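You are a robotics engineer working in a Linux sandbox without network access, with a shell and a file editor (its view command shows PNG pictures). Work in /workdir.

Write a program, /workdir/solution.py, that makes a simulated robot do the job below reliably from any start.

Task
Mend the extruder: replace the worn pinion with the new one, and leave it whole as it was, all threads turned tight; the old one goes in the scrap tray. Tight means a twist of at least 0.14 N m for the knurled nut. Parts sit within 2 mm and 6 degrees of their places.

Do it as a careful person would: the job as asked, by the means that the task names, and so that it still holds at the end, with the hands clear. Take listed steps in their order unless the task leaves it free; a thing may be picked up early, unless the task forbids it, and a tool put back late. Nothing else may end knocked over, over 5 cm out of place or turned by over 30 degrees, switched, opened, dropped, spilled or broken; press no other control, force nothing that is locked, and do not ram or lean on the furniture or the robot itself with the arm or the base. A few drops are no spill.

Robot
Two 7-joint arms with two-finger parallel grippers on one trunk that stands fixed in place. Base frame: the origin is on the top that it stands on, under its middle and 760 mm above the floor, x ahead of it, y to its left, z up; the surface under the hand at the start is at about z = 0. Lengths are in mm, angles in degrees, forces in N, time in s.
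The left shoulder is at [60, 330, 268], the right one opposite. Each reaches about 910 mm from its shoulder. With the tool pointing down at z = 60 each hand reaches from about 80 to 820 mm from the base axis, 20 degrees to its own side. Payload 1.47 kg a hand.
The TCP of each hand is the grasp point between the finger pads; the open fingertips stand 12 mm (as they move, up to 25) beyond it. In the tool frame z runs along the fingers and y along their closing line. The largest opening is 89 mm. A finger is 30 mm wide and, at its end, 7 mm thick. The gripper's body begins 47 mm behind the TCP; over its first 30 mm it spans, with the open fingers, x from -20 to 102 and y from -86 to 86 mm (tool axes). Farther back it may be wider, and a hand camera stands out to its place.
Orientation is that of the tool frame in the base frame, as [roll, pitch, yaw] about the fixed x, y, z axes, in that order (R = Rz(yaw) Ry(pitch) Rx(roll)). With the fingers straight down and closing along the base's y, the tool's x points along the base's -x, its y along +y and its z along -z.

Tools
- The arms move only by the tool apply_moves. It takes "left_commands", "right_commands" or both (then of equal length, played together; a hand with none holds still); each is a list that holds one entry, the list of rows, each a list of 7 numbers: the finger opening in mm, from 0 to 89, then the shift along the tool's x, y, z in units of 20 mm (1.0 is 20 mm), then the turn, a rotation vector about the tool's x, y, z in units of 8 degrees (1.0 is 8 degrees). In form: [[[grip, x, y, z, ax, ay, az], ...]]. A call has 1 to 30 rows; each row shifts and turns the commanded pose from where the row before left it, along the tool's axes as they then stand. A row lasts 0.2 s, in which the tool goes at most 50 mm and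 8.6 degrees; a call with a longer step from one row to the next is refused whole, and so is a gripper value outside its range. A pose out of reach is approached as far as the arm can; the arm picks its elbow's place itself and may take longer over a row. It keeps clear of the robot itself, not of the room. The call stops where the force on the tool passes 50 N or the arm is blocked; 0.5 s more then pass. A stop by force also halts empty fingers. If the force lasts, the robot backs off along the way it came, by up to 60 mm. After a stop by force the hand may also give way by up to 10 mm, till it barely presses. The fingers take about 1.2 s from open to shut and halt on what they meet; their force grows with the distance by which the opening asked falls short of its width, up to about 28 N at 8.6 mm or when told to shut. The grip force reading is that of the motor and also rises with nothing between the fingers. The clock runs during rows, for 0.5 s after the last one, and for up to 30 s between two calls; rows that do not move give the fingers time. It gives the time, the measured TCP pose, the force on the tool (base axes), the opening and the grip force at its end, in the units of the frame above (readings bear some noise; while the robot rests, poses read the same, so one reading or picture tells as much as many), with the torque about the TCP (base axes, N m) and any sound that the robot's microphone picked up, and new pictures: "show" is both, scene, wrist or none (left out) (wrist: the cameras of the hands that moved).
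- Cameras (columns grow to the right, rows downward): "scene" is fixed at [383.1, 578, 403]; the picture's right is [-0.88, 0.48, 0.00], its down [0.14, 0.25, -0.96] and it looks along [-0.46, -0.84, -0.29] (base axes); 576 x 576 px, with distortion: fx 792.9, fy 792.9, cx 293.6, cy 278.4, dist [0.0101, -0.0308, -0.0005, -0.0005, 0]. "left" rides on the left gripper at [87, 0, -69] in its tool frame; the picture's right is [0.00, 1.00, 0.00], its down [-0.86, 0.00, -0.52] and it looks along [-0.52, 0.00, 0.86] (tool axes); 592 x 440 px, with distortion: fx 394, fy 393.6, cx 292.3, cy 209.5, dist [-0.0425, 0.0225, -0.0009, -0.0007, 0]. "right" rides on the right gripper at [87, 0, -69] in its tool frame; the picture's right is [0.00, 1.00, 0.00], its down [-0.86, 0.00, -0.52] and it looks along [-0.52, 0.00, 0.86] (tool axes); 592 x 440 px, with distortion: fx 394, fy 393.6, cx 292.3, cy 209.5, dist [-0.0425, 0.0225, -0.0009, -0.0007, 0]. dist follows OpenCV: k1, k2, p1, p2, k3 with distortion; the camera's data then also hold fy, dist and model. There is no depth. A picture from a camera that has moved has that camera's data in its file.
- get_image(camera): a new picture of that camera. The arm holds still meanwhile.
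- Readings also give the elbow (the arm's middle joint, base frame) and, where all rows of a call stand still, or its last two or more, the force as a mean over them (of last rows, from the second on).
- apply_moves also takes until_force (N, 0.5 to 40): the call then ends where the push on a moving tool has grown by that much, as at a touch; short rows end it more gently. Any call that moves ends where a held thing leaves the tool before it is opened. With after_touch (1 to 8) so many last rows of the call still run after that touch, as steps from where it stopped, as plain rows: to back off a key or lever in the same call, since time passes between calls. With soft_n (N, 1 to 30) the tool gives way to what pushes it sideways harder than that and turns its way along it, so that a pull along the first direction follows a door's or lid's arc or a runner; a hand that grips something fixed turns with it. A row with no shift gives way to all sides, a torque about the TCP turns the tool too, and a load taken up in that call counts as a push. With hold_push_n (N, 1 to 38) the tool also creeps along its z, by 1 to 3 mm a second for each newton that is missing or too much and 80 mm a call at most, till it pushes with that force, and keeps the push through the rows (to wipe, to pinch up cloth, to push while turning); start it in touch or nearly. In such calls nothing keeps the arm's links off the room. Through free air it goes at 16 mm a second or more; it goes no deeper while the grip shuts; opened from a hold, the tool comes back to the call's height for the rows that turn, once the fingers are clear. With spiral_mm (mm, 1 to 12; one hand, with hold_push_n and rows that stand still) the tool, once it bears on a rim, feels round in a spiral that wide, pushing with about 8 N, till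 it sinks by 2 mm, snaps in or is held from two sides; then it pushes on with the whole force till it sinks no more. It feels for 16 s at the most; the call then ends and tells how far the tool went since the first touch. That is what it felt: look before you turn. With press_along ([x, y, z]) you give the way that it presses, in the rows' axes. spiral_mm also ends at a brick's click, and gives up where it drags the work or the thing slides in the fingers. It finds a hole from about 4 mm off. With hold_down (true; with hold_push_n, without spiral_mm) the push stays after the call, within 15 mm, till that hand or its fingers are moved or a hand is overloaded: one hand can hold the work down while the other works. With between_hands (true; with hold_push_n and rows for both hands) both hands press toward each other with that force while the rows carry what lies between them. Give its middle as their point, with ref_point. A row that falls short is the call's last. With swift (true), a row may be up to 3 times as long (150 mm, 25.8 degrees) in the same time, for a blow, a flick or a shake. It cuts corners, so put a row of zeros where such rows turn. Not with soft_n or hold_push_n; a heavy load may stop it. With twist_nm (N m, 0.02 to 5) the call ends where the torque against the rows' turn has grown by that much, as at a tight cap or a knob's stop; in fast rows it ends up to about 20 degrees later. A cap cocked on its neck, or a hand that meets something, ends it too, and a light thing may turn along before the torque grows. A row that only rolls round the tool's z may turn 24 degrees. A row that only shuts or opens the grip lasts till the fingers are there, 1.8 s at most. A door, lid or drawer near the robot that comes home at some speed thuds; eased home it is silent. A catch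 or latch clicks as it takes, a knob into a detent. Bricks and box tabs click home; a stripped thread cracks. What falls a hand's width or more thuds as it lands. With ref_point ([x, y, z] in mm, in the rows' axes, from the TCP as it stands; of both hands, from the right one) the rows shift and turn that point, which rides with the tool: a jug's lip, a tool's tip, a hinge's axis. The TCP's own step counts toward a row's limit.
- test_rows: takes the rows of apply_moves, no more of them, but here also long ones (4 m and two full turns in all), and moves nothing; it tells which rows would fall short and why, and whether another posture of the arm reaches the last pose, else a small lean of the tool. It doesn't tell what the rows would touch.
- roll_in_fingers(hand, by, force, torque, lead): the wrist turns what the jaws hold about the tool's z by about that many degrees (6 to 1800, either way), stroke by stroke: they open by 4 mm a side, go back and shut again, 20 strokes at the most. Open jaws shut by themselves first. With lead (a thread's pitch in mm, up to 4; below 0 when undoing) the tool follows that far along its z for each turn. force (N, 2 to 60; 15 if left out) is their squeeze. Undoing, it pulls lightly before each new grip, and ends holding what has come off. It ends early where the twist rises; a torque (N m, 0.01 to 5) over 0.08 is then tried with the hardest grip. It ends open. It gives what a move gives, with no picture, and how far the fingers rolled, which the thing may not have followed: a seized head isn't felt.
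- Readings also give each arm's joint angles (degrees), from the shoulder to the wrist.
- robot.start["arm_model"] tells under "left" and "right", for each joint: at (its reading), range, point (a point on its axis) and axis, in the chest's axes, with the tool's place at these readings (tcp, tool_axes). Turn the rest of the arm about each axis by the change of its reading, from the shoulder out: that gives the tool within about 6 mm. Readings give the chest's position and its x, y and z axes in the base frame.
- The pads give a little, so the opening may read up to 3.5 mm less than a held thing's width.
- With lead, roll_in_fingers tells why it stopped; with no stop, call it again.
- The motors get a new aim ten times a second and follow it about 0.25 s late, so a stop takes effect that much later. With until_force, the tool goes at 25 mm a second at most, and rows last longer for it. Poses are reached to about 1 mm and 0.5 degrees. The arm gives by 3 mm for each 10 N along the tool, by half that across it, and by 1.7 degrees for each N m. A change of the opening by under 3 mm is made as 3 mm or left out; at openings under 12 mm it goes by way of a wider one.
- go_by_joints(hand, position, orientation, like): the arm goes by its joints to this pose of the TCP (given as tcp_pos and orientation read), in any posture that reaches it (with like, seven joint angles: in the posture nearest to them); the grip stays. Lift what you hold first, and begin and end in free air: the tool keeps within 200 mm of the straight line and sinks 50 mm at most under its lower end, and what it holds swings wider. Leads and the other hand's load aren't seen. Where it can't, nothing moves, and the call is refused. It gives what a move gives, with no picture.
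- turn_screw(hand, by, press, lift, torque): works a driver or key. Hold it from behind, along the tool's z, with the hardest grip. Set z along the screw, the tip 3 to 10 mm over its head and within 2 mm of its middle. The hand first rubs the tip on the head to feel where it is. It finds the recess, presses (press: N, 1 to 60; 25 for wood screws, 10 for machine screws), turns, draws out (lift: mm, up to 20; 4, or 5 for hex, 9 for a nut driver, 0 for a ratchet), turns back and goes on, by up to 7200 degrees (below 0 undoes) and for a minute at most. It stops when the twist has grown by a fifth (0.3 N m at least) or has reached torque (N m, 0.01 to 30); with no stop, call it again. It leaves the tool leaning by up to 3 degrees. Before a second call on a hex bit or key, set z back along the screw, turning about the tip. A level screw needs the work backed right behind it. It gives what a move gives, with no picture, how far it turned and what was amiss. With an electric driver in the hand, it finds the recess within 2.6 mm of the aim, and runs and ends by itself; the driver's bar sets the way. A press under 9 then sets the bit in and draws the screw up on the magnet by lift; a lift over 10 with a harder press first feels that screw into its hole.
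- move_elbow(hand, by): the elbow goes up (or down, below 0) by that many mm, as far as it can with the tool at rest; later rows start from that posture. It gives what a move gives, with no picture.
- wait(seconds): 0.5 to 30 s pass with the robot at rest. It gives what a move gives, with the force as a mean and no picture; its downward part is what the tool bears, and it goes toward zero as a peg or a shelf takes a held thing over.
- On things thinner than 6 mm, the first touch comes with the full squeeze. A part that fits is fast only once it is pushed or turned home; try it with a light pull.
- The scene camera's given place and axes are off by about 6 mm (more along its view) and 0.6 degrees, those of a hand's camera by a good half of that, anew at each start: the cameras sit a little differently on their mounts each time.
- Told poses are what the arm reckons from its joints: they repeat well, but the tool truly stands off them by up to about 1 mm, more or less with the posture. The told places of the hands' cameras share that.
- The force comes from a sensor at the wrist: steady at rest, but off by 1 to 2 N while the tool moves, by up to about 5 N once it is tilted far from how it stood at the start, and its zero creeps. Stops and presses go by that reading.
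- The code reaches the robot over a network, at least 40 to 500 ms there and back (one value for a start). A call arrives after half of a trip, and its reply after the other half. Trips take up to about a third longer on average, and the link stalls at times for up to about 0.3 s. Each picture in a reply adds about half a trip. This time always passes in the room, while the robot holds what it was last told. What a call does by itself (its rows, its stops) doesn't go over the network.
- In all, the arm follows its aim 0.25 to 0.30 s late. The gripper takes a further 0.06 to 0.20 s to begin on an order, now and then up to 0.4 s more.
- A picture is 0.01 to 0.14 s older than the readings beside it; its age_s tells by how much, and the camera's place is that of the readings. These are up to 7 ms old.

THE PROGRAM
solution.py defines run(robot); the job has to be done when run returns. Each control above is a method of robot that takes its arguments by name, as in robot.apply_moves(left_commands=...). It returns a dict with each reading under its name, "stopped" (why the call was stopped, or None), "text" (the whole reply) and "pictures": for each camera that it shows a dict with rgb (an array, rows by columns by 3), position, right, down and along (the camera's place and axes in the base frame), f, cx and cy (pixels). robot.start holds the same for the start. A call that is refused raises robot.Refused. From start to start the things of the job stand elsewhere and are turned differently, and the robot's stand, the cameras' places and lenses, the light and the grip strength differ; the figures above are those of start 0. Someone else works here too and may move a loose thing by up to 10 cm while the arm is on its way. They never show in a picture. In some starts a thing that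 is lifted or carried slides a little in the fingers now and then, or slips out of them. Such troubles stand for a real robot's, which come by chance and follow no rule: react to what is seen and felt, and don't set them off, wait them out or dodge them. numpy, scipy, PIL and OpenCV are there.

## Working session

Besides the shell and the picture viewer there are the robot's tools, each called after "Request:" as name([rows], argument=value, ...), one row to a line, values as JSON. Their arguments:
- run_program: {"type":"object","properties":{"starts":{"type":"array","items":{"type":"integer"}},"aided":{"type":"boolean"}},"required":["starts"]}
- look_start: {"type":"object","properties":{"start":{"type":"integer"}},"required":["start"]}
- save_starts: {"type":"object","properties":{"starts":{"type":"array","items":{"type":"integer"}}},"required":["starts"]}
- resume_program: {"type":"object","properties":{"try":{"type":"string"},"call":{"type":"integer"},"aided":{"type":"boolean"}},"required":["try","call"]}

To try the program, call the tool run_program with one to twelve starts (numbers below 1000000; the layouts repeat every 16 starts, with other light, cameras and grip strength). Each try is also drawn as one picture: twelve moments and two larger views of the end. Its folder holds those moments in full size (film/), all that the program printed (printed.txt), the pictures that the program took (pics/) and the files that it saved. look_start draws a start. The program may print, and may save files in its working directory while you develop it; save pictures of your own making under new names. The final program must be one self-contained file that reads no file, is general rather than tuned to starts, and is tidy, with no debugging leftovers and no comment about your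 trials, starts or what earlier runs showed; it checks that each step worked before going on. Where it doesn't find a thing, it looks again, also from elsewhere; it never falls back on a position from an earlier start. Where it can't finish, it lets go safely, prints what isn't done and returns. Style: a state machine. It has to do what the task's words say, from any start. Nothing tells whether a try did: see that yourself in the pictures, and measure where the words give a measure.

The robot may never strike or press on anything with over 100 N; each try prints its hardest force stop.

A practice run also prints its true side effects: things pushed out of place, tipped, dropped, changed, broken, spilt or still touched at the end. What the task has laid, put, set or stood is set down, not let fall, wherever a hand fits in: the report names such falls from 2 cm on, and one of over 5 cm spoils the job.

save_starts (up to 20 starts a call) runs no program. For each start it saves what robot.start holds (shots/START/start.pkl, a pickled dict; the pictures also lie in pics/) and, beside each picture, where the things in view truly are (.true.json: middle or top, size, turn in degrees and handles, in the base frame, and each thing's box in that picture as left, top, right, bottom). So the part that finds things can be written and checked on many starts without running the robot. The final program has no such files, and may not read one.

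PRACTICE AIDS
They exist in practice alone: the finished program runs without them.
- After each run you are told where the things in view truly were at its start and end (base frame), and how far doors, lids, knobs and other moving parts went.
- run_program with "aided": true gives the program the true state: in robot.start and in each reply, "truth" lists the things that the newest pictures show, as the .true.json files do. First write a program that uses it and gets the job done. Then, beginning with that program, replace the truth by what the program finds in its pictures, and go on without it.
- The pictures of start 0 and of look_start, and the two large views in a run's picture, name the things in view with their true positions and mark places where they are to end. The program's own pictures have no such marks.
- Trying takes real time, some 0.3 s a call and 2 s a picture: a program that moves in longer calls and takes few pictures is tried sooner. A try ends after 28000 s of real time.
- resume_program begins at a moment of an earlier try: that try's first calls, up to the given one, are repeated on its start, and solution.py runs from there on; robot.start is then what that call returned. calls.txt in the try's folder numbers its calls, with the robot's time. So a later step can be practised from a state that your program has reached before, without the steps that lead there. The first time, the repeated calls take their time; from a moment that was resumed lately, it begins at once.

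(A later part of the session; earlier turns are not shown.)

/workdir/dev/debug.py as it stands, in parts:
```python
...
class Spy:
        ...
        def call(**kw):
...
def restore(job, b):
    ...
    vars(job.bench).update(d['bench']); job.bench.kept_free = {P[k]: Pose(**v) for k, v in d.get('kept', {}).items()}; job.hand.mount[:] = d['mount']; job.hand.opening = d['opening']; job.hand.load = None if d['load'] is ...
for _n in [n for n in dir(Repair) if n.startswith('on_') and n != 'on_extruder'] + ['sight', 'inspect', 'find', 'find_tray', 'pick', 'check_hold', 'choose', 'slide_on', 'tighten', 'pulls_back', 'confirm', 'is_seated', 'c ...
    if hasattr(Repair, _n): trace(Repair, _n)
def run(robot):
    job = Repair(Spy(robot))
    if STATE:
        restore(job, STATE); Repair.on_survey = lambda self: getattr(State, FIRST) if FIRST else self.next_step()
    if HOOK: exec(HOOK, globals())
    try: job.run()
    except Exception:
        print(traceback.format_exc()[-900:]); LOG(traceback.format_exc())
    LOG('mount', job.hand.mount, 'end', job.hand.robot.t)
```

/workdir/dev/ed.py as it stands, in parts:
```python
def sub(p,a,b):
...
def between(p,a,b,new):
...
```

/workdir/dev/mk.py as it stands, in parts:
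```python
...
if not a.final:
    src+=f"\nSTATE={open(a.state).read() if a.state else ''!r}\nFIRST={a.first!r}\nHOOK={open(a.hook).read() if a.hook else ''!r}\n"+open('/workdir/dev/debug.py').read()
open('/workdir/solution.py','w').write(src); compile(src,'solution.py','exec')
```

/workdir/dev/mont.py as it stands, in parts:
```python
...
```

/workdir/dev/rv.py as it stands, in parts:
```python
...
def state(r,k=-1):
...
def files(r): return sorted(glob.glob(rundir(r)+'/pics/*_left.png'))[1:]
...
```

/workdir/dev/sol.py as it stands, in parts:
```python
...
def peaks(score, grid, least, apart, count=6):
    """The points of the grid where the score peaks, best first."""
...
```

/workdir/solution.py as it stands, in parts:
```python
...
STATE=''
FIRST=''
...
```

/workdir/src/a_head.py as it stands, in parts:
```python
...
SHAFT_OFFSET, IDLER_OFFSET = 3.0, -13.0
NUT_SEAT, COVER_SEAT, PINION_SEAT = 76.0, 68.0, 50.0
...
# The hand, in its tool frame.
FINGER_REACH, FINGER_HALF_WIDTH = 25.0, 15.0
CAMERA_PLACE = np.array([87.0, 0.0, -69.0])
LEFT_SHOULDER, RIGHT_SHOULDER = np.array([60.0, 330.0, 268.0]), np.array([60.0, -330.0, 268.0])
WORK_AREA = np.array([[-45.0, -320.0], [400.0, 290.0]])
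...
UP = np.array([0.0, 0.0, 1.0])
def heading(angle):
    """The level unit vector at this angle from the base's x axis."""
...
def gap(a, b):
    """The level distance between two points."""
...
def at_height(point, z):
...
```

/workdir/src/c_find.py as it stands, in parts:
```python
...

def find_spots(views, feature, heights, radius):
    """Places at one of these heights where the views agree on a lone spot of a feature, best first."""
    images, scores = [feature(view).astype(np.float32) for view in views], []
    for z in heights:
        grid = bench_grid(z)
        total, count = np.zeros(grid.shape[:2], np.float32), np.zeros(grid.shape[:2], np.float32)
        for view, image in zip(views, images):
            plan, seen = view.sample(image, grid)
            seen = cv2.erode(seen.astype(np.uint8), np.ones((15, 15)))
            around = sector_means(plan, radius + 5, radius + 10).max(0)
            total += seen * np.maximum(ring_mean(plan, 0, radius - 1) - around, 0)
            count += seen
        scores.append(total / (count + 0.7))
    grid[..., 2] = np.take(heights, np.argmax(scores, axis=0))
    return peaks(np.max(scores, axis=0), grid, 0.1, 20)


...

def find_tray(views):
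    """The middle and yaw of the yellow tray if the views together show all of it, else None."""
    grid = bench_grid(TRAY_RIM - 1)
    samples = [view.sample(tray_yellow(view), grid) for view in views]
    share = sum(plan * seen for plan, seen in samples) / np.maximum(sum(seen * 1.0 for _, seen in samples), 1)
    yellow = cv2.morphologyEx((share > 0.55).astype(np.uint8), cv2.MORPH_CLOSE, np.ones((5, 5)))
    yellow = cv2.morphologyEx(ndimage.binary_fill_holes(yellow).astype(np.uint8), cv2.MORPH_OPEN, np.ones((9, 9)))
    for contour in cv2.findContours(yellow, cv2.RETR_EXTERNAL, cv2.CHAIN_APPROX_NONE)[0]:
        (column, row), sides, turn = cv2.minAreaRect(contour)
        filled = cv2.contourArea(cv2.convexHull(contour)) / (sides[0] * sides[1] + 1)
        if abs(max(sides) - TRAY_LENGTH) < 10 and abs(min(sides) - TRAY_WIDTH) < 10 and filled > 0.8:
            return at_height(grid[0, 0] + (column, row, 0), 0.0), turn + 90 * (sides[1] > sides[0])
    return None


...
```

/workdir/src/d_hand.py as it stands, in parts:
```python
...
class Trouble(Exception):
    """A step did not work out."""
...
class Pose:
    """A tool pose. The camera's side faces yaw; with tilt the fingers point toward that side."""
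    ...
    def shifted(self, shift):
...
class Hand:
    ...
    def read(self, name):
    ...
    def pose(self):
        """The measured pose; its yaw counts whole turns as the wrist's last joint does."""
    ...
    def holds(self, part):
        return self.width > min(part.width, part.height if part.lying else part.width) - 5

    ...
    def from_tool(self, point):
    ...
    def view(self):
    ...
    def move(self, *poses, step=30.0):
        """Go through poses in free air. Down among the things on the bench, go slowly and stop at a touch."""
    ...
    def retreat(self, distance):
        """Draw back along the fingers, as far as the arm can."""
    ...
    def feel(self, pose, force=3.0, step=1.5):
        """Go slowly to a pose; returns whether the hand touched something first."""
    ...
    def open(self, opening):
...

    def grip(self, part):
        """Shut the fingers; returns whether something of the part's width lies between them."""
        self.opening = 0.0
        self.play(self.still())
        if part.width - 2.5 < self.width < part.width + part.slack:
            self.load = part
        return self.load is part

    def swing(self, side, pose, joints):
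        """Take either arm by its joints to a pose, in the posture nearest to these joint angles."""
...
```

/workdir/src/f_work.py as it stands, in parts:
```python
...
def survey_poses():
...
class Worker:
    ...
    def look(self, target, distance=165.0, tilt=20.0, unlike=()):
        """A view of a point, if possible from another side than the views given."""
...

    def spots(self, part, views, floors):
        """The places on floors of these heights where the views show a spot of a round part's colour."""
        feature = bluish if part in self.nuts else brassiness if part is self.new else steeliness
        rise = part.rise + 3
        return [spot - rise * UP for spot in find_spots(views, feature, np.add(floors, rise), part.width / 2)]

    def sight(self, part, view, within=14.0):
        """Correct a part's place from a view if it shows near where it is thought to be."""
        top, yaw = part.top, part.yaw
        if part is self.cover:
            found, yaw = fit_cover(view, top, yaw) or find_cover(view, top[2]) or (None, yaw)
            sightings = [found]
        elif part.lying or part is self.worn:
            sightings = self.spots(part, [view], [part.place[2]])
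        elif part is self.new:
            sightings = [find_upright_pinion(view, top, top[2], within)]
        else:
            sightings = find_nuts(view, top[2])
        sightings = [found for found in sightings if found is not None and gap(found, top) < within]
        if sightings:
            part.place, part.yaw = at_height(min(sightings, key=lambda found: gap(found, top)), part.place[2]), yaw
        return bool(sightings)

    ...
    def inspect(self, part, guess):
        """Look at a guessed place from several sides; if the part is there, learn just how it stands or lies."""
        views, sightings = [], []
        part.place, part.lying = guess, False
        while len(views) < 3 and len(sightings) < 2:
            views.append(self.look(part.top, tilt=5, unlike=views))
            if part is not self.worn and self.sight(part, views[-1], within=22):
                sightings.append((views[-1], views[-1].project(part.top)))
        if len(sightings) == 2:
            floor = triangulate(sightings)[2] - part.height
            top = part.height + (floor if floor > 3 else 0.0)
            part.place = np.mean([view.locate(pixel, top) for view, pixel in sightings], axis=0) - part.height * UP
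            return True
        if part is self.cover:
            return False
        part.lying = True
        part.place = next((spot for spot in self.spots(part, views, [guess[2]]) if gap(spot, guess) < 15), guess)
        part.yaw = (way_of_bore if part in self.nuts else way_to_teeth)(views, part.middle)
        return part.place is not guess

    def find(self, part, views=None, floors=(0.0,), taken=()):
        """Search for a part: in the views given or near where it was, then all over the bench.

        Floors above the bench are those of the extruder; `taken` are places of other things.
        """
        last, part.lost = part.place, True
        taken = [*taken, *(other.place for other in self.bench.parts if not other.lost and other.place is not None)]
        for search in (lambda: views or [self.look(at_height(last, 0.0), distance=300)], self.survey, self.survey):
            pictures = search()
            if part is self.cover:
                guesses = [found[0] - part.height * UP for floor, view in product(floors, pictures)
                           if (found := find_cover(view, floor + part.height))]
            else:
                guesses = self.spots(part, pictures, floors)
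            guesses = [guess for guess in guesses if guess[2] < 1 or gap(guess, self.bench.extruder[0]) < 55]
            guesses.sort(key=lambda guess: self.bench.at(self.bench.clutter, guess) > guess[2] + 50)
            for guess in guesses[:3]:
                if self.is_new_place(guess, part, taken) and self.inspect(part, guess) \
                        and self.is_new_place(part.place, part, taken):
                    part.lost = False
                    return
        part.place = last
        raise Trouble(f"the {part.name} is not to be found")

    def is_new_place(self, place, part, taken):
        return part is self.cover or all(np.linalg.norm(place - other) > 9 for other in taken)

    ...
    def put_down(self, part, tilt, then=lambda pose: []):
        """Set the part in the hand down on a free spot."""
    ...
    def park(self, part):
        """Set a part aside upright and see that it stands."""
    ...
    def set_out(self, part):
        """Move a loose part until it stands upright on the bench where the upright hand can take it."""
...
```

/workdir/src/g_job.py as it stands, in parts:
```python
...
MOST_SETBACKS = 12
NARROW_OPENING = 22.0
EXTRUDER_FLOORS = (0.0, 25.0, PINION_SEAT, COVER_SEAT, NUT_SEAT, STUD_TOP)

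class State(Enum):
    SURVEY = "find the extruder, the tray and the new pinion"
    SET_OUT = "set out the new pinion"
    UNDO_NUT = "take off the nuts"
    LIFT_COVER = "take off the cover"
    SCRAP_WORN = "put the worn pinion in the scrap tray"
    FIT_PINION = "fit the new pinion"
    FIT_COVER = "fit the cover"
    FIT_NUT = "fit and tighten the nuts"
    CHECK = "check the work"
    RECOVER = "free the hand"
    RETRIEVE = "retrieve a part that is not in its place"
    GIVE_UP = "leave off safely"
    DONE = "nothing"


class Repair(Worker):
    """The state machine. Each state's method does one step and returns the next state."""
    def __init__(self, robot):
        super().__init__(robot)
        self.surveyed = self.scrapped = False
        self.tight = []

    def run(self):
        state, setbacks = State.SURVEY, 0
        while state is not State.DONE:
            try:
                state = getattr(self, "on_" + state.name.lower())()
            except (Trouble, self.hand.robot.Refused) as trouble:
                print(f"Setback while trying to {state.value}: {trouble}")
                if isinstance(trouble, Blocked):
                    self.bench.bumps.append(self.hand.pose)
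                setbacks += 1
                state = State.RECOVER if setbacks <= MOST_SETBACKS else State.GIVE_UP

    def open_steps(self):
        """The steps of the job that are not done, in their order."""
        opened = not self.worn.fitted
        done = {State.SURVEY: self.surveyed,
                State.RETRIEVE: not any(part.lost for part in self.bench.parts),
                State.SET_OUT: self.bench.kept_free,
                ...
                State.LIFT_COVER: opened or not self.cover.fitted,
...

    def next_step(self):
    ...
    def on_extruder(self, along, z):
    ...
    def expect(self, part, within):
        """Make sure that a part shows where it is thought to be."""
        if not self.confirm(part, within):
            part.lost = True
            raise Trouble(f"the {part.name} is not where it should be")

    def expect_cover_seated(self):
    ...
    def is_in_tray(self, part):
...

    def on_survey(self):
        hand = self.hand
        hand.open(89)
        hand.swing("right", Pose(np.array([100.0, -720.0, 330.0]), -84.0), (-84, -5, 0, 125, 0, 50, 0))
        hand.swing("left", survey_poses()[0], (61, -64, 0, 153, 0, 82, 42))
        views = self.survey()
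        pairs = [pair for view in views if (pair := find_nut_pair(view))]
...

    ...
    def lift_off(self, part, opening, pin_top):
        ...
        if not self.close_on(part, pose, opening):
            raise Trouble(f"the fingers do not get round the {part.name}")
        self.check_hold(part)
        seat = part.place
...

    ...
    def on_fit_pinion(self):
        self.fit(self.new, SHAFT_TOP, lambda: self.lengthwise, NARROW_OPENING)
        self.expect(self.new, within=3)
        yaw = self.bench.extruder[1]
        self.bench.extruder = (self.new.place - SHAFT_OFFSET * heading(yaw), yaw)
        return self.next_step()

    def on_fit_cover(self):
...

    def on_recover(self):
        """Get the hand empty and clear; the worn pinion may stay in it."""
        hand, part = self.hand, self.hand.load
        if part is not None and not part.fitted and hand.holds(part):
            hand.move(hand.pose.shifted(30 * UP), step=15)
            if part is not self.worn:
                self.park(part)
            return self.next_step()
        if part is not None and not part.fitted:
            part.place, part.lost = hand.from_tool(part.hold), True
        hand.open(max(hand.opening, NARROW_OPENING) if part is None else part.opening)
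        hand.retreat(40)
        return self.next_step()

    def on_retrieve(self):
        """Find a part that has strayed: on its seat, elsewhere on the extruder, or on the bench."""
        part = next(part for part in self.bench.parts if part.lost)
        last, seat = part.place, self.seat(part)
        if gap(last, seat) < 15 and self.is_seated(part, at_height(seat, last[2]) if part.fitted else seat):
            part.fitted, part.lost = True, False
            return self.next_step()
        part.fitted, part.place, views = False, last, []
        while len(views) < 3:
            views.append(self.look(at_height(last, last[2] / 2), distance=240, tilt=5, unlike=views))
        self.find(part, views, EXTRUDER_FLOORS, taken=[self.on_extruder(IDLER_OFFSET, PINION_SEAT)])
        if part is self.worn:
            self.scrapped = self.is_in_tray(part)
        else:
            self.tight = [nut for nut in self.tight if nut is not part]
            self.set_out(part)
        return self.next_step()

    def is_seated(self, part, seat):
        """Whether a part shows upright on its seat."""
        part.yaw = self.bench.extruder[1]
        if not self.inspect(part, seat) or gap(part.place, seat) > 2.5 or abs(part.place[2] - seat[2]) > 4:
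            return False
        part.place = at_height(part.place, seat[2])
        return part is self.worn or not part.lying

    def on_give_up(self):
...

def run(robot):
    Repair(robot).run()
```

```bash
cd /workdir && python3 - <<'E'
import sys; sys.path.insert(0,'dev')
from ed import *
sub('d_hand.py','return self.width > min(part.width, part.height if part.lying else part.width) - 5','return part is not None and self.width > part.width - 5')
sub('d_hand.py','''    def grip(self, part):''','''    def release(self):
        """Open the fingers a little if they are shut."""
        if self.opening == 0:
            self.open(max(self.width + 10, NARROW_OPENING))

    def grip(self, part):''')
sub('a_head.py','FINGER_REACH, FINGER_HALF_WIDTH = 25.0, 15.0\n','FINGER_REACH, FINGER_HALF_WIDTH = 25.0, 15.0\nNARROW_OPENING = 22.0\n')
sub('g_job.py','NARROW_OPENING = 22.0\n','')
sub('c_find.py','def find_spots(views, feature, heights, radius):','def find_spots(views, feature, heights, radius, least):')
sub('c_find.py','return peaks(np.max(scores, axis=0), grid, 0.1, 20)','return peaks(np.max(scores, axis=0), grid, least, 20)')
sub('f_work.py','def spots(self, part, views, floors):','def spots(self, part, views, floors, least=0.1):')
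sub('f_work.py','np.add(floors, rise), part.width / 2)]','np.add(floors, rise), part.width / 2, least)]')
sub('f_work.py','elif part.lying or part is self.worn:\n            sightings','elif part.lying or part is self.worn or part is self.new and part.fitted:\n            sightings')
sub('f_work.py','''        part.place = next((spot for spot in self.spots(part, views, [guess[2]]) if gap(spot, guess) < 15), guess)
        part.yaw = (way_of_bore if part in self.nuts else way_to_teeth)(views, part.middle)
        return part.place is not guess
''','''        spots = [spot for spot in self.spots(part, views, [guess[2]], least=0.27) if gap(spot, guess) < 15]
        if spots:
            part.place = spots[0]
            part.yaw = (way_of_bore if part in self.nuts else way_to_teeth)(views, part.middle)
        return bool(spots)
''')
sub('f_work.py','''        taken = [*taken, *(other.place for other in self.bench.parts if not other.lost and other.place is not None)]
''','''        taken = [*taken, *(other.place for other in (*self.nuts, self.worn, self.new)
                           if not other.lost and other.place is not None)]

        def is_free(place):
            return part is self.cover or all(np.linalg.norm(place - other) > 10 for other in taken)

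''')
sub('f_work.py','''            for guess in guesses[:3]:
                if self.is_new_place(guess, part, taken) and self.inspect(part, guess) \\
                        and self.is_new_place(part.place, part, taken):
                    part.lost = False
                    return
''','''            for guess in [guess for guess in guesses if is_free(guess)][:2]:
                if self.inspect(part, guess) and is_free(part.place):
                    part.lost = False
                    return
''')
between('f_work.py','    def is_new_place','    def find_tray','')
sub('g_job.py','''    SURVEY = "find''','''    GET_READY = "bring the arms into position"
    SURVEY = "find''')
sub('g_job.py','self.surveyed = self.scrapped = False','self.ready = self.surveyed = self.scrapped = False')
sub('g_job.py','state, setbacks = State.SURVEY, 0','state, setbacks = self.next_step(), 0')
sub('g_job.py','done = {State.SURVEY: self.surveyed,','done = {State.GET_READY: self.ready,\n                State.SURVEY: self.surveyed,')
sub('g_job.py','''    def on_survey(self):
        hand = self.hand
        hand.open(89)
        hand.swing("right", Pose(np.array([100.0, -720.0, 330.0]), -84.0), (-84, -5, 0, 125, 0, 50, 0))
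        hand.swing("left", survey_poses()[0], (61, -64, 0, 153, 0, 82, 42))
        views''','''    def on_get_ready(self):
        self.hand.swing("right", Pose(np.array([100.0, -720.0, 330.0]), -84.0), (-84, -5, 0, 125, 0, 50, 0))
        self.hand.swing("left", survey_poses()[0], (61, -64, 0, 153, 0, 82, 42))
        self.ready = True
        return self.next_step()

    def on_survey(self):
        hand = self.hand
        hand.open(89)
        views''')
sub('g_job.py','''            raise Trouble(f"the fingers do not get round the {part.name}")
''','''            part.lost = True
            raise Trouble(f"the fingers do not get round the {part.name}")
''')
sub('g_job.py','''        self.expect(self.new, within=3)
        yaw = self.bench.extruder[1]
        self.bench.extruder = (self.new.place - SHAFT_OFFSET * heading(yaw), yaw)
''','''        yaw = self.bench.extruder[1]
        self.bench.extruder = (self.new.place - SHAFT_OFFSET * heading(yaw), yaw)
        self.expect(self.new, within=6)
''')
between('g_job.py','    def on_recover','def run(robot)','''    def on_recover(self):
        """Get the hand empty and clear; only the worn pinion may stay in it."""
        hand, part = self.hand, self.hand.load
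        carried = part is not None and not part.fitted
        if carried and hand.holds(part):
            hand.move(hand.pose.shifted(30 * UP), step=15)
            if part is not self.worn:
                self.park(part)
            return self.next_step()
        if carried:
            part.place, part.lost = hand.from_tool(part.hold), True
        hand.release()
        hand.retreat(40)
        return self.next_step()

    def on_retrieve(self):
        """Find a part that has strayed: on its seat, elsewhere on the extruder, or on the bench."""
        part = next(part for part in self.bench.parts if part.lost)
        last, seat, views = part.place, self.seat(part), []
        if part.fitted:
            seat[2] = last[2]
        near = gap(last, self.bench.extruder[0]) < 70 and last[2] > 25
        part.yaw = self.bench.extruder[1]
        if not (near and gap(last, seat) < 15 and self.inspect(part, seat)):
            while len(views) < 3:
                views.append(self.look(at_height(last, 40 * near), distance=250, tilt=5, unlike=views))
            part.place = last
            self.find(part, views, EXTRUDER_FLOORS if near else (0.0,), [self.on_extruder(IDLER_OFFSET, PINION_SEAT)])
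        part.lost, part.fitted = False, gap(part.place, seat) < 4.5 and part.place[2] < seat[2] + 4
        if part.fitted:
            part.place, part.lying = at_height(part.place, seat[2]), False
        elif part is self.worn:
            self.scrapped = self.is_in_tray(part)
        else:
            self.tight = [nut for nut in self.tight if nut is not part]
            self.set_out(part)
        return self.next_step()

    def on_give_up(self):
        """Set down what the hand holds, take the hand clear and tell what is left to do."""
        hand, part, failures = self.hand, self.hand.load, (Trouble, self.hand.robot.Refused)
        with suppress(*failures):
            if hand.holds(hand.load) and not part.fitted:
                self.put_down(part, round(hand.pose.tilt / 5) * 5)
        with suppress(*failures):
            if hand.holds(hand.load) and not part.fitted:
                hand.feel(hand.pose.shifted(-hand.pose.place[2] * UP), step=4)
        with suppress(*failures):
            hand.release()
            hand.retreat(80)
        print("Not done: " + "; ".join(state.value for state in self.open_steps()) + ".")
        return State.DONE


''')
E
python3 - <<'E'
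s=open('/workdir/dev/debug.py').read()
s=s.replace("restore(job, STATE); Repair.on_survey = lambda self: getattr(State, FIRST) if FIRST else self.next_step()","restore(job, STATE); job.ready = False\n        def _first(self): self.ready = True; return getattr(State, FIRST) if FIRST else self.next_step()\n        Repair.on_get_ready = _first")
s=s.replace("'confirm', 'is_seated'","'confirm'")
open('/workdir/dev/debug.py','w').write(s)
E
python3 dev/mk.py; cat > /tmp/t2.py <<'E'
import sys,time; sys.path.insert(0,'/workdir/dev')
from rv import *; import sol; from sol import *
old=sol.peaks
def pk(score,grid,least,apart,count=6):
    r=old(score,grid,least,apart,count); s=cv2.GaussianBlur(score.astype(np.float32),(0,0),1.0)
    print([(p[:3].round(),round(float(s[int(p[1]-grid[0,0,1]),int(p[0]-grid[0,0,0])]),2)) for p in r[:3]]); return r
sol.peaks=pk
F=files('023_start132'); m=state('023_start132')['mount']
for a,w in ((10,89),(13,28),(19,28)):
    find_spots([view(f,w,m) for f in F[a:a+3]],brassiness,[11],8,0.1)
F=files('023_start133'); m=state('023_start133')['mount']
for n in ('237','255'):
    find_spots([view(f,26,m) for f in F if n+'_left' in f],steeliness,[15 if n=='237' else 61],8,0.1)
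E
python3 /tmp/t2.py
```

```text
[(array([73., 54., 11.]), 0.62), (array([112., -72.,  11.]), 0.26), (array([200., -57.,  11.]), 0.23)]
[(array([73., 54., 11.]), 0.57), (array([151., 100.,  11.]), 0.48), (array([308., 100.,  11.]), 0.12)]
[(array([226., 105.,  11.]), 0.6), (array([351., 215.,  11.]), 0.19), (array([372., 238.,  11.]), 0.18)]
[(array([  27., -158.,   15.]), 0.42)]
[(array([132., -36.,  61.]), 0.45), (array([133., -76.,  61.]), 0.3)]
```

```bash
cd /workdir && sed -i 's/least=0.27/least=0.3/' src/f_work.py && python3 dev/mk.py
```

```text
(no output)
```

Request:
run_program(starts=[128,129,148,134,135,136], aided=true)

```text
start 128: the program ran to its end; ended at 612 s after 373 calls; force stops 0; side effects: none; picture: runs/024_start128/film.png
truly, at the start (base frame, mm): idler roller middle [132.0, -86.0, 58.0], turned -90.0 degrees; pinion middle [199.0, -37.0, 9.0], turned 158.0 degrees; extruder cover middle [132.0, -73.0, 72.0], turned -90.0 degrees; knurled nut middle [132.0, -43.0, 83.0], turned -90.0 degrees; knurled nut middle [132.0, -103.0, 83.0], turned -90.0 degrees; worn pinion middle [132.0, -70.0, 59.0], turned -90.0 degrees; charger front sprung contact middle [485.0, -112.0, 32.0], slid to -0.0 (shut 0.0, open 7.0); cell charger test button middle [440.0, -175.0, 38.0], slid to -0.0 (shut 0.0, open 3.0); test cradle clamp middle [300.0, -243.0, 87.0], turned to 105.0 degrees (shut 0.0, open 105.0); plywood tag middle [345.0, -20.0, 3.0], turned -96.0 degrees; charger rear sprung contact middle [525.0, -112.0, 32.0], slid to -0.0 (shut 0.0, open 7.0); lithium cell middle [311.0, -141.0, 9.0], turned -85.0 degrees; cell charger middle [485.0, -145.0, 21.0], turned -90.0 degrees; drill charging dock middle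 [485.0, -5.0, 12.0], turned -90.0 degrees; cell charger power switch middle [445.0, -197.0, 16.0], turned to -12.0 degrees (shut -12.0, open 12.0); driver board middle [255.0, -10.0, 4.0], turned -82.0 degrees
truly, at the end (base frame, mm): idler roller middle [132.0, -86.0, 58.0], turned -90.0 degrees; pinion middle [199.0, -37.0, 9.0], turned 158.0 degrees; extruder cover middle [175.0, 33.0, 4.0], turned 90.0 degrees; knurled nut middle [173.0, -157.0, 7.0], turned -73.0 degrees; knurled nut middle [197.0, -82.0, 7.0], turned 17.0 degrees; worn pinion middle [52.0, -190.0, 13.0], turned -47.0 degrees; scrap top [51.0, -198.0, 4.0], turned -80.0 degrees; test cradle clamp middle [300.0, -243.0, 87.0], turned to 105.0 degrees (shut 0.0, open 105.0); flux brush middle [215.0, -210.0, 10.0], turned -90.0 degrees; lithium cell middle [248.0, -131.0, 9.0], turned -85.0 degrees; lithium cell middle [311.0, -141.0, 9.0], turned -85.0 degrees; test cradle middle [305.0, -310.0, 16.0], turned -90.0 degrees; extruder body middle [132.0, -73.0, 45.0], turned -90.0 degrees; bench power supply power switch middle [398.0, -350.0, 64.0], turned to -12.0 degrees (shut -12.0, open 12.0); scrap tray middle [51.0, -198.0, 11.0], turned -80.0 degrees; red test lead middle [361.0, -371.0, 15.0]
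truly, parts that move: charger front sprung contact slides from 0 (shut) to 7 (open) mm: -0 at the start, -0 to -0 on the way, -0 at the end; cell charger test button slides from 0 (shut) to 3 (open) mm: -0 at the start, -0 to -0 on the way, -0 at the end; test cradle clamp turns from 0 (shut) to 105 (open) degrees: 105 at the start, 105 to 105 on the way, 105 at the end; charger rear sprung contact slides from 0 (shut) to 7 (open) mm: -0 at the start, -0 to -0 on the way, -0 at the end; cell charger power switch turns from -12 (shut) to 12 (open) degrees: -12 at the start, -12 to -12 on the way, -12 at the end; soldering station power switch turns from -12 (shut) to 12 (open) degrees: -12 at the start, -12 to -12 on the way, -12 at the end; soldering station heat dial turns from 0 (shut) to 180 (open) degrees: 0 at the start, 0 to 0 on the way, 0 at the end; bench power supply volts dial turns from 0 (shut) to 270 (open) degrees: 0 at the start, 0 to 0 on the way, 0 at the end
ut the worn pinion in the scrap tray: the worn pinion is not where it should be
Setback while trying to put the worn pinion in the scrap tray: the hand was stopped on its way: stopped in row 9 (left hand): the force on the tool changed by as much as was asked; the commanded pose now lies on the row's line, as far along as the tool got
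Setback while trying to put the worn pinion in the scrap tray: the hand was stopped on its way: stopped in row 9 (left hand): the force on the tool changed by as much as was asked; the commanded pose now lies on the row's line, as far along as the tool got
Setback while trying to put the worn pinion in the scrap tray: the hand was stopped on its way: stopped in row 9 (left hand): the force on the tool changed by as much as was asked; the commanded pose now lies on the row's line, as far along as the tool got
Setback while trying to put the worn pinion in the scrap tray: the hand was stopped on its way: stopped in row 4 (left hand): the force on the tool changed by as much as was asked; the commanded pose now lies on the row's line, as far along as the tool got
Setback while trying to put the worn pinion in the scrap tray: the hand was stopped on its way: stopped in row 9 (left hand): the force on the tool changed by as much as was asked; the commanded pose now lies on the row's line, as far along as the tool got
Setback while trying to put the worn pinion in the scrap tray: the hand was stopped on its way: stopped in row 9 (left hand): the force on the tool changed by as much as was asked; the commanded pose now lies on the row's line, as far along as the tool got
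Setback while trying to put the worn pinion in the scrap tray: the hand was stopped on its way: stopped in row 5 (left hand): the force on the tool changed by as much as was asked; the commanded pose now lies on the row's line, as far along as the tool got
Setback while trying to put the worn pinion in the scrap tray: there is no clear pose for the hand
Setback while trying to put the worn pinion in the scrap tray: there is no clear pose for the hand
Setback while trying to put the worn pinion in the scrap tray: there is no clear pose for the hand
Setback while trying to put the worn pinion in the scrap tray: there is no clear pose for the hand
Setback while trying to put the worn pinion in the scrap tray: there is no clear pose for the hand
Not done: put the worn pinion in the scrap tray; fit the new pinion; fit the cover; fit and tighten the nuts; check the work.

start 129: the program ran to its end; ended at 728 s after 421 calls; force stops 0; side effects: none; picture: runs/024_start129/film.png
truly, at the start (base frame, mm): idler roller middle [132.0, -36.0, 58.0], turned -90.0 degrees; extruder cover middle [132.0, -23.0, 72.0], turned -90.0 degrees; knurled nut middle [132.0, 7.0, 83.0], turned -90.0 degrees; knurled nut middle [132.0, -53.0, 83.0], turned -90.0 degrees; worn pinion middle [132.0, -20.0, 59.0], turned -90.0 degrees; scrap top [24.0, -114.0, 4.0], turned -94.0 degrees; bench power supply volts dial middle [394.0, -238.0, 62.0], turned to 0.0 degrees (shut 0.0, open 270.0); test cradle clamp middle [300.0, -193.0, 87.0], turned to 105.0 degrees (shut 0.0, open 105.0); bench power supply power switch middle [398.0, -300.0, 64.0], turned to -12.0 degrees (shut -12.0, open 12.0); bench power supply middle [481.0, -260.0, 75.0], turned -90.0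 degrees; black banana plug middle [343.0, -240.0, 33.0], turned -90.0 degrees; red banana plug middle [343.0, -280.0, 33.0], turned -90.0 degrees; black test lead middle [362.0, -199.0, 15.0]; red test lead middle [361.0, -321.0, 15.0]; cell charger test button middle [440.0, -125.0, 38.0], slid to -0.0 (shut 0.0, open 3.0); test cradle middle [305.0, -260.0, 16.0], turned -90.0 degrees
truly, at the end (base frame, mm): idler roller middle [132.0, -36.0, 58.0], turned -91.0 degrees; pinion middle [132.0, -20.0, 59.0], turned -59.0 degrees; extruder cover middle [132.0, -22.0, 72.0], turned -90.0 degrees; knurled nut middle [132.0, 7.0, 83.0], turned -169.0 degrees; knurled nut middle [132.0, -53.0, 83.0], turned 71.0 degrees; worn pinion middle [28.0, -115.0, 13.0], turned -90.0 degrees; scrap top [24.0, -114.0, 4.0], turned -94.0 degrees; extruder body middle [132.0, -23.0, 45.0], turned -90.0 degrees; lithium cell middle [248.0, -81.0, 9.0], turned -85.0 degrees; test cradle clamp middle [300.0, -193.0, 87.0], turned to 105.0 degrees (shut 0.0, open 105.0); driver board middle [255.0, 40.0, 4.0], turned -82.0 degrees; lithium cell middle [311.0, -91.0, 9.0], turned -85.0 degrees; solder reel middle [262.0, 140.0, 36.0], turned -90.0 degrees; flux brush middle [215.0, -160.0, 10.0], turned -90.0 degrees; plywood tag middle [345.0, 30.0, 3.0], turned -96.0 degrees; soldering station power switch middle [310.0, 196.0, 59.0], turned to -12.0 degrees (shut -12.0, open 12.0)
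truly, parts that move: bench power supply volts dial turns from 0 (shut) to 270 (open) degrees: 0 at the start, 0 to 0 on the way, 0 at the end; test cradle clamp turns from 0 (shut) to 105 (open) degrees: 105 at the start, 105 to 105 on the way, 105 at the end; bench power supply power switch turns from -12 (shut) to 12 (open) degrees: -12 at the start, -12 to -12 on the way, -12 at the end; cell charger test button slides from 0 (shut) to 3 (open) mm: -0 at the start, -0 to -0 on the way, -0 at the end; small monitor power switch turns from -12 (shut) to 12 (open) degrees: -12 at the start, -12 to -12 on the way, -12 at the end; soldering station power switch turns from -12 (shut) to 12 (open) degrees: -12 at the start, -12 to -12 on the way, -12 at the end; soldering station heat dial turns from 0 (shut) to 180 (open) degrees: 0 at the start, 0 to 0 on the way, 0 at the end; charger front sprung contact slides from 0 (shut) to 7 (open) mm: -0 at the start, -0 to -0 on the way, -0 at the end
A nut is tight at 0.25 N m.
A nut is tight at 0.27 N m.
The extruder is mended, and the worn pinion is in the scrap tray.

start 148: the program ran to its end; ended at 1112 s after 1041 calls; force stops 0; side effects: none; picture: runs/024_start148/film.png
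truly, at the start (base frame, mm): idler roller middle [132.0, -36.0, 58.0], turned -90.0 degrees; pinion middle [74.0, 54.0, 8.0], turned -87.0 degrees; extruder cover middle [132.0, -23.0, 72.0], turned -90.0 degrees; knurled nut middle [132.0, 7.0, 83.0], turned -90.0 degrees; knurled nut middle [132.0, -53.0, 83.0], turned -90.0 degrees; worn pinion middle [132.0, -20.0, 59.0], turned -90.0 degrees; bench power supply power switch middle [398.0, -300.0, 64.0], turned to -12.0 degrees (shut -12.0, open 12.0); bench power supply middle [481.0, -260.0, 75.0], turned -90.0 degrees; bench power supply volts dial middle [394.0, -238.0, 62.0], turned to 0.0 degrees (shut 0.0, open 270.0); red banana plug middle [343.0, -280.0, 33.0], turned -90.0 degrees; test cradle clamp middle [300.0, -193.0, 87.0], turned to 105.0 degrees (shut 0.0, open 105.0); red test lead middle [361.0, -321.0, 15.0]; reflow hot plate start button middle [411.0, -458.0, 23.0], slid to -0.0 (shut 0.0, open 3.0); reflow hot plate middle [490.0, -440.0, 32.0], turned -90.0 degrees; black banana plug middle [343.0, -240.0, 33.0], turned -90.0 degrees; reflow hot plate power switch middle [410.0, -492.0, 22.0], turned to -12.0 degrees (shut -12.0, open 12.0)
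truly, at the end (base frame, mm): idler roller middle [132.0, -36.0, 58.0], turned -90.0 degrees; pinion middle [211.0, -22.0, 9.0], turned 121.0 degrees; extruder cover middle [168.0, 105.0, 4.0], turned -60.0 degrees; knurled nut middle [184.0, -106.0, 7.0], turned 18.0 degrees; knurled nut middle [200.0, 33.0, 7.0], turned 47.0 degrees; worn pinion middle [109.0, -147.0, 13.0], turned -91.0 degrees; scrap top [107.0, -148.0, 4.0], turned -54.0 degrees; heat gun middle [325.0, -735.0, 97.0], turned -90.0 degrees; spliced lead middle [260.0, -600.0, 4.0], turned -80.0 degrees; tweezers middle [220.0, -535.0, 3.0], turned -2.0 degrees; wire reel middle [365.0, -600.0, 14.0], turned -50.0 degrees
truly, parts that move: bench power supply power switch turns from -12 (shut) to 12 (open) degrees: -12 at the start, -12 to -12 on the way, -12 at the end; bench power supply volts dial turns from 0 (shut) to 270 (open) degrees: 0 at the start, 0 to 0 on the way, 0 at the end; test cradle clamp turns from 0 (shut) to 105 (open) degrees: 105 at the start, 105 to 105 on the way, 105 at the end; reflow hot plate start button slides from 0 (shut) to 3 (open) mm: -0 at the start, -0 to -0 on the way, -0 at the end; reflow hot plate power switch turns from -12 (shut) to 12 (open) degrees: -12 at the start, -12 to -12 on the way, -12 at the end; soldering station power switch turns from -12 (shut) to 12 (open) degrees: -12 at the start, -12 to -11.9 on the way, -11.9 at the end; small monitor power switch turns from -12 (shut) to 12 (open) degrees: -12 at the start, -12 to -12 on the way, -12 at the end; cell charger test button slides from 0 (shut) to 3 (open) mm: -0 at the start, -0 to -0 on the way, -0 at the end
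Setback while trying to put the worn pinion in the scrap tray: the worn pinion is not where it should be
Setback while trying to retrieve a part that is not in its place: the hand was stopped on its way: stopped in row 8 (left hand): the force on the tool changed by as much as was asked; the commanded pose now lies on the row's line, as far along as the tool got
Setback while trying to retrieve a part that is not in its place: the worn pinion is not to be found
Setback while trying to put the worn pinion in the scrap tray: there is no clear pose for the hand
Setback while trying to put the worn pinion in the scrap tray: there is no clear pose for the hand
Setback while trying to put the worn pinion in the scrap tray: there is no clear pose for the hand
Setback while trying to put the worn pinion in the scrap tray: there is no clear pose for the hand
Setback while trying to put the worn pinion in the scrap tray: there is no clear pose for the hand
Setback while trying to put the worn pinion in the scrap tray: there is no clear pose for the hand
Setback while trying to put the worn pinion in the scrap tray: there is no clear pose for the hand
Setback while trying to put the worn pinion in the scrap tray: there is no clear pose for the hand
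Setback while trying to put the worn pinion in the scrap tray: there is no clear pose for the hand
Setback while trying to put the worn pinion in the scrap tray: there is no clear pose for the hand
Not done: put the worn pinion in the scrap tray; fit the new pinion; fit the cover; fit and tighten the nuts; check the work.

start 134: the program ran to its end; ended at 826 s after 467 calls; force stops 0; side effects: none; picture: runs/024_start134/film.png
truly, at the start (base frame, mm): idler roller middle [132.0, -36.0, 58.0], turned -90.0 degrees; pinion middle [53.0, 137.0, 9.0], turned -105.0 degrees; extruder cover middle [132.0, -23.0, 72.0], turned -90.0 degrees; knurled nut middle [132.0, 7.0, 83.0], turned -90.0 degrees; knurled nut middle [132.0, -53.0, 83.0], turned -90.0 degrees; worn pinion middle [132.0, -20.0, 59.0], turned -90.0 degrees; scrap top [114.0, -146.0, 4.0], turned -70.0 degrees; test cradle clamp middle [300.0, -193.0, 87.0], turned to 105.0 degrees (shut 0.0, open 105.0); bench power supply volts dial middle [394.0, -238.0, 62.0], turned to 0.0 degrees (shut 0.0, open 270.0); bench power supply power switch middle [398.0, -300.0, 64.0], turned to -12.0 degrees (shut -12.0, open 12.0); bench power supply middle [481.0, -260.0, 75.0], turned -90.0 degrees; black banana plug middle [343.0, -240.0, 33.0], turned -90.0 degrees; red banana plug middle [343.0, -280.0, 33.0], turned -90.0 degrees; cell charger test button middle [440.0, -125.0, 38.0], slid to -0.0 (shut 0.0, open 3.0); black test lead middle [362.0, -199.0, 15.0]; small monitor power switch middle [565.0, 145.0, 109.0], turned to -12.0 degrees (shut -12.0, open 12.0)
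truly, at the end (base frame, mm): idler roller middle [132.0, -36.0, 58.0], turned -92.0 degrees; pinion middle [132.0, -20.0, 59.0], turned -15.0 degrees; extruder cover middle [132.0, -23.0, 72.0], turned -91.0 degrees; knurled nut middle [133.0, 7.0, 83.0], turned 119.0 degrees; knurled nut middle [131.0, -53.0, 83.0], turned 74.0 degrees; worn pinion middle [114.0, -145.0, 13.0], turned -90.0 degrees; scrap top [114.0, -146.0, 4.0], turned -70.0 degrees; extruder body middle [132.0, -23.0, 45.0], turned -91.0 degrees; lithium cell middle [248.0, -81.0, 9.0], turned -85.0 degrees; driver board middle [255.0, 40.0, 4.0], turned -82.0 degrees; test cradle clamp middle [300.0, -193.0, 87.0], turned to 105.0 degrees (shut 0.0, open 105.0); lithium cell middle [311.0, -91.0, 9.0], turned -85.0 degrees; solder reel middle [262.0, 140.0, 36.0], turned -90.0 degrees; flux brush middle [215.0, -160.0, 10.0], turned -90.0 degrees; plywood tag middle [345.0, 30.0, 3.0], turned -96.0 degrees; soldering station power switch middle [310.0, 196.0, 59.0], turned to -12.0 degrees (shut -12.0, open 12.0)
truly, parts that move: test cradle clamp turns from 0 (shut) to 105 (open) degrees: 105 at the start, 105 to 105 on the way, 105 at the end; bench power supply volts dial turns from 0 (shut) to 270 (open) degrees: 0 at the start, 0 to 0 on the way, 0 at the end; bench power supply power switch turns from -12 (shut) to 12 (open) degrees: -12 at the start, -12 to -12 on the way, -12 at the end; cell charger test button slides from 0 (shut) to 3 (open) mm: -0 at the start, -0 to -0 on the way, -0 at the end; small monitor power switch turns from -12 (shut) to 12 (open) degrees: -12 at the start, -12 to -12 on the way, -12 at the end; soldering station power switch turns from -12 (shut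) to 12 (open) degrees: -12 at the start, -12 to -12 on the way, -12 at the end; soldering station heat dial turns from 0 (shut) to 180 (open) degrees: 0 at the start, 0 to 0 on the way, 0 at the end; charger front sprung contact slides from 0 (shut) to 7 (open) mm: -0 at the start, -0 to -0 on the way, -0 at the end
A nut is tight at 0.22 N m.
Setback while trying to fit and tighten the nuts: the nut took only 0.02 N m
A nut is tight at 0.22 N m.
The extruder is mended, and the worn pinion is in the scrap tray.

start 135: the program ran to its end; ended at 798 s after 607 calls; force stops 0; side effects: none; picture: runs/024_start135/film.png
truly, at the start (base frame, mm): idler roller middle [132.0, -36.0, 58.0], turned -90.0 degrees; pinion middle [95.0, 189.0, 9.0], turned 131.0 degrees; extruder cover middle [132.0, -23.0, 72.0], turned -90.0 degrees; knurled nut middle [132.0, 7.0, 83.0], turned -90.0 degrees; knurled nut middle [132.0, -53.0, 83.0], turned -90.0 degrees; worn pinion middle [132.0, -20.0, 59.0], turned -90.0 degrees; scrap top [91.0, -128.0, 4.0], turned -105.0 degrees; bench power supply volts dial middle [394.0, -238.0, 62.0], turned to 0.0 degrees (shut 0.0, open 270.0); bench power supply middle [481.0, -260.0, 75.0], turned -90.0 degrees; bench power supply power switch middle [398.0, -300.0, 64.0], turned to -12.0 degrees (shut -12.0, open 12.0); cell charger test button middle [440.0, -125.0, 38.0], slid to -0.0 (shut 0.0, open 3.0); black banana plug middle [343.0, -240.0, 33.0], turned -90.0 degrees; red banana plug middle [343.0, -280.0, 33.0], turned -90.0 degrees; black test lead middle [362.0, -199.0, 15.0]; cell charger power switch middle [445.0, -148.0, 16.0], turned to -12.0 degrees (shut -12.0, open 12.0); small monitor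 power switch middle [565.0, 145.0, 109.0], turned to -12.0 degrees (shut -12.0, open 12.0)
truly, at the end (base frame, mm): idler roller middle [132.0, -36.0, 58.0], turned -95.0 degrees; pinion middle [132.0, -20.0, 59.0], turned 33.0 degrees; extruder cover middle [132.0, -23.0, 72.0], turned -91.0 degrees; knurled nut middle [133.0, 7.0, 83.0], turned 73.0 degrees; knurled nut middle [131.0, -53.0, 83.0], turned 55.0 degrees; worn pinion middle [93.0, -128.0, 13.0], turned -91.0 degrees; scrap top [91.0, -128.0, 4.0], turned -105.0 degrees; extruder body middle [132.0, -23.0, 45.0], turned -91.0 degrees; lithium cell middle [248.0, -81.0, 9.0], turned -85.0 degrees; test cradle clamp middle [300.0, -193.0, 87.0], turned to 105.0 degrees (shut 0.0, open 105.0); driver board middle [255.0, 40.0, 4.0], turned -82.0 degrees; lithium cell middle [311.0, -91.0, 9.0], turned -85.0 degrees; solder reel middle [262.0, 140.0, 36.0], turned -90.0 degrees; flux brush middle [215.0, -160.0, 10.0], turned -90.0 degrees; plywood tag middle [345.0, 30.0, 3.0], turned -96.0 degrees; soldering station power switch middle [310.0, 196.0, 59.0], turned to -12.0 degrees (shut -12.0, open 12.0)
truly, parts that move: bench power supply volts dial turns from 0 (shut) to 270 (open) degrees: 0 at the start, 0 to 0 on the way, 0 at the end; bench power supply power switch turns from -12 (shut) to 12 (open) degrees: -12 at the start, -12 to -12 on the way, -12 at the end; cell charger test button slides from 0 (shut) to 3 (open) mm: -0 at the start, -0 to -0 on the way, -0 at the end; cell charger power switch turns from -12 (shut) to 12 (open) degrees: -12 at the start, -12 to -12 on the way, -12 at the end; small monitor power switch turns from -12 (shut) to 12 (open) degrees: -12 at the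 start, -12 to -12 on the way, -12 at the end; soldering station power switch turns from -12 (shut) to 12 (open) degrees: -12 at the start, -12 to -12 on the way, -12 at the end; soldering station heat dial turns from 0 (shut) to 180 (open) degrees: 0 at the start, 0 to 0 on the way, 0 at the end; test cradle clamp turns from 0 (shut) to 105 (open) degrees: 105 at the start, 105 to 105 on the way, 105 at the end
A nut is tight at 0.21 N m.
A nut is tight at 0.19 N m.
The extruder is mended, and the worn pinion is in the scrap tray.

start 136: the program ran to its end; ended at 1536 s after 793 calls; force stops 0; side effects: none; picture: runs/024_start136/film.png
truly, at the start (base frame, mm): idler roller middle [132.0, -36.0, 58.0], turned -90.0 degrees; pinion middle [165.0, 89.0, 9.0], turned -128.0 degrees; extruder cover middle [132.0, -23.0, 72.0], turned -90.0 degrees; knurled nut middle [132.0, 7.0, 83.0], turned -90.0 degrees; knurled nut middle [132.0, -53.0, 83.0], turned -90.0 degrees; worn pinion middle [132.0, -20.0, 59.0], turned -90.0 degrees; test cradle clamp middle [300.0, -193.0, 87.0], turned to 105.0 degrees (shut 0.0, open 105.0); bench power supply volts dial middle [394.0, -238.0, 62.0], turned to 0.0 degrees (shut 0.0, open 270.0); bench power supply power switch middle [398.0, -300.0, 64.0], turned to -12.0 degrees (shut -12.0, open 12.0); bench power supply middle [481.0, -260.0, 75.0], turned -90.0 degrees; black banana plug middle [343.0, -240.0, 33.0], turned -90.0 degrees; red banana plug middle [343.0, -280.0, 33.0], turned -90.0 degrees; cell charger test button middle [440.0, -125.0, 38.0], slid to -0.0 (shut 0.0, open 3.0); small monitor power switch middle [565.0, 145.0, 109.0], turned to -12.0 degrees (shut -12.0, open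 12.0); black test lead middle [362.0, -199.0, 15.0]; red test lead middle [361.0, -321.0, 15.0]
truly, at the end (base frame, mm): idler roller middle [132.0, -36.0, 58.0], turned -93.0 degrees; pinion middle [132.0, -20.0, 59.0], turned 81.0 degrees; extruder cover middle [132.0, -23.0, 72.0], turned -90.0 degrees; knurled nut middle [132.0, 7.0, 83.0], turned 85.0 degrees; knurled nut middle [132.0, -53.0, 83.0], turned 69.0 degrees; worn pinion middle [38.0, -149.0, 13.0], turned -91.0 degrees; scrap top [36.0, -149.0, 4.0], turned -93.0 degrees; extruder body middle [132.0, -23.0, 45.0], turned -90.0 degrees; lithium cell middle [248.0, -81.0, 9.0], turned -85.0 degrees; test cradle clamp middle [300.0, -193.0, 87.0], turned to 105.0 degrees (shut 0.0, open 105.0); driver board middle [255.0, 40.0, 4.0], turned -82.0 degrees; lithium cell middle [311.0, -91.0, 9.0], turned -85.0 degrees; solder reel middle [262.0, 140.0, 36.0], turned -90.0 degrees; flux brush middle [215.0, -160.0, 10.0], turned -90.0 degrees; plywood tag middle [345.0, 30.0, 3.0], turned -96.0 degrees; heat gun middle [325.0, -735.0, 97.0], turned -90.0 degrees
truly, parts that move: test cradle clamp turns from 0 (shut) to 105 (open) degrees: 105 at the start, 105 to 105 on the way, 105 at the end; bench power supply volts dial turns from 0 (shut) to 270 (open) degrees: 0 at the start, 0 to 0 on the way, 0 at the end; bench power supply power switch turns from -12 (shut) to 12 (open) degrees: -12 at the start, -12 to -12 on the way, -12 at the end; cell charger test button slides from 0 (shut) to 3 (open) mm: -0 at the start, -0 to -0 on the way, -0 at the end; small monitor power switch turns from -12 (shut) to 12 (open) degrees: -12 at the start, -12 to -12 on the way, -12 at the end; soldering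 station power switch turns from -12 (shut) to 12 (open) degrees: -12 at the start, -12 to -12 on the way, -12 at the end; charger front sprung contact slides from 0 (shut) to 7 (open) mm: -0 at the start, -0 to -0 on the way, -0 at the end; charger rear sprung contact slides from 0 (shut) to 7 (open) mm: -0 at the start, -0 to -0 on the way, -0 at the end
Setback while trying to take off the cover: the cover slipped out of the fingers
Setback while trying to fit the cover: the cover could not be picked up
Setback while trying to fit the cover: the cover could not be picked up
A nut is tight at 0.26 N m.
A nut is tight at 0.27 N m.
The extruder is mended, and the worn pinion is in the scrap tray.
```

```bash
cd /workdir && cat > dev/picn.py <<'E'
"""picture files of the logged calls: picn.py RUN call..."""
import sys,re,glob
def pics(run):
    d=sorted(glob.glob(f'/workdir/runs/{run}*'))[0]
    ns=[int(l.split()[1]) for l in open(d+'/log.txt') if l.split()[:1]==['pic']]
    fs=sorted(glob.glob(d+'/pics/*_left.png'),key=lambda f:int(f.split('/')[-1].split('_')[0]))
    return dict(zip(ns,fs[len(fs)-len(ns):]))
if __name__=='__main__':
    P=pics(sys.argv[1]); print(*[P[int(n)] for n in sys.argv[2:]])
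E
for r in 128 148; do grep -n -A14 'lower <worn' runs/024_start$r/log.txt | head -24 | sed -E 's/(knurle|extrud|cover|body|pinion)[a-z]*\[[^ ]* ?//g' | cut -c1-170 | grep 'pic\|sight\|lower'; done
```

```text
239:  lower <worn pinion [  52.  -189.8    0. ] 44.4 hold [-0. -0. 24.]> P([  52.1 -189.5   36.5] -45 0) [] 26.00 -> None
240-    pic 228 wornp[52,-190,13]-47/0 scrap[51,-198,11]-80/0 
241-  sight <worn pinion [  52.  -189.8    4. ] 44.4 hold [-0. -0. 24.]>  25 -> False
245-    pic 233 wornp[52,-190,13]-47/0 scrap[51,-198,11]-80/0 
246-  sight <worn pinion [  52.  -189.8    4. ] 44.4 hold [-0. -0. 24.]>  25 -> False
250-    pic 265 wornp[52,-190,13]-47/0 scrap[51,-198,11]-80/0 
251-  sight <worn pinion [  52.  -189.8    4. ] 44.4 hold [-0. -0. 24.]>  25 -> False
404:  lower <worn pinion [ 108.9 -147.6    0. ] -1.0 hold [-0.3 -0.  24.7]> P([ 108.4 -148.3   37.2] -90 0) [] 26.00 -> None
405-    pic 353 wornp[109,-147,13]-91/0 scrap[107,-148,11]-54/0 
406-  sight <worn pinion [ 108.9 -147.6    4. ] -1.0 hold [-0.3 -0.  24.7]>  25 -> False
411-    pic 358 wornp[109,-147,13]-91/0 scrap[107,-148,11]-54/0 
412-  sight <worn pinion [ 108.9 -147.6    4. ] -1.0 hold [-0.3 -0.  24.7]>  25 -> False
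416-    pic 362 wornp[109,-147,13]-91/0 scrap[107,-148,11]-54/0 
417-  sight <worn pinion [ 108.9 -147.6    4. ] -1.0 hold [-0.3 -0.  24.7]>  25 -> False
```

```bash
cd /workdir && python3 dev/mont.py $(python3 dev/picn.py 024_start128 228 233 265) $(python3 dev/picn.py 024_start148 353 358 362) -c 3 -s 0.8
```

```text
(no output)
```

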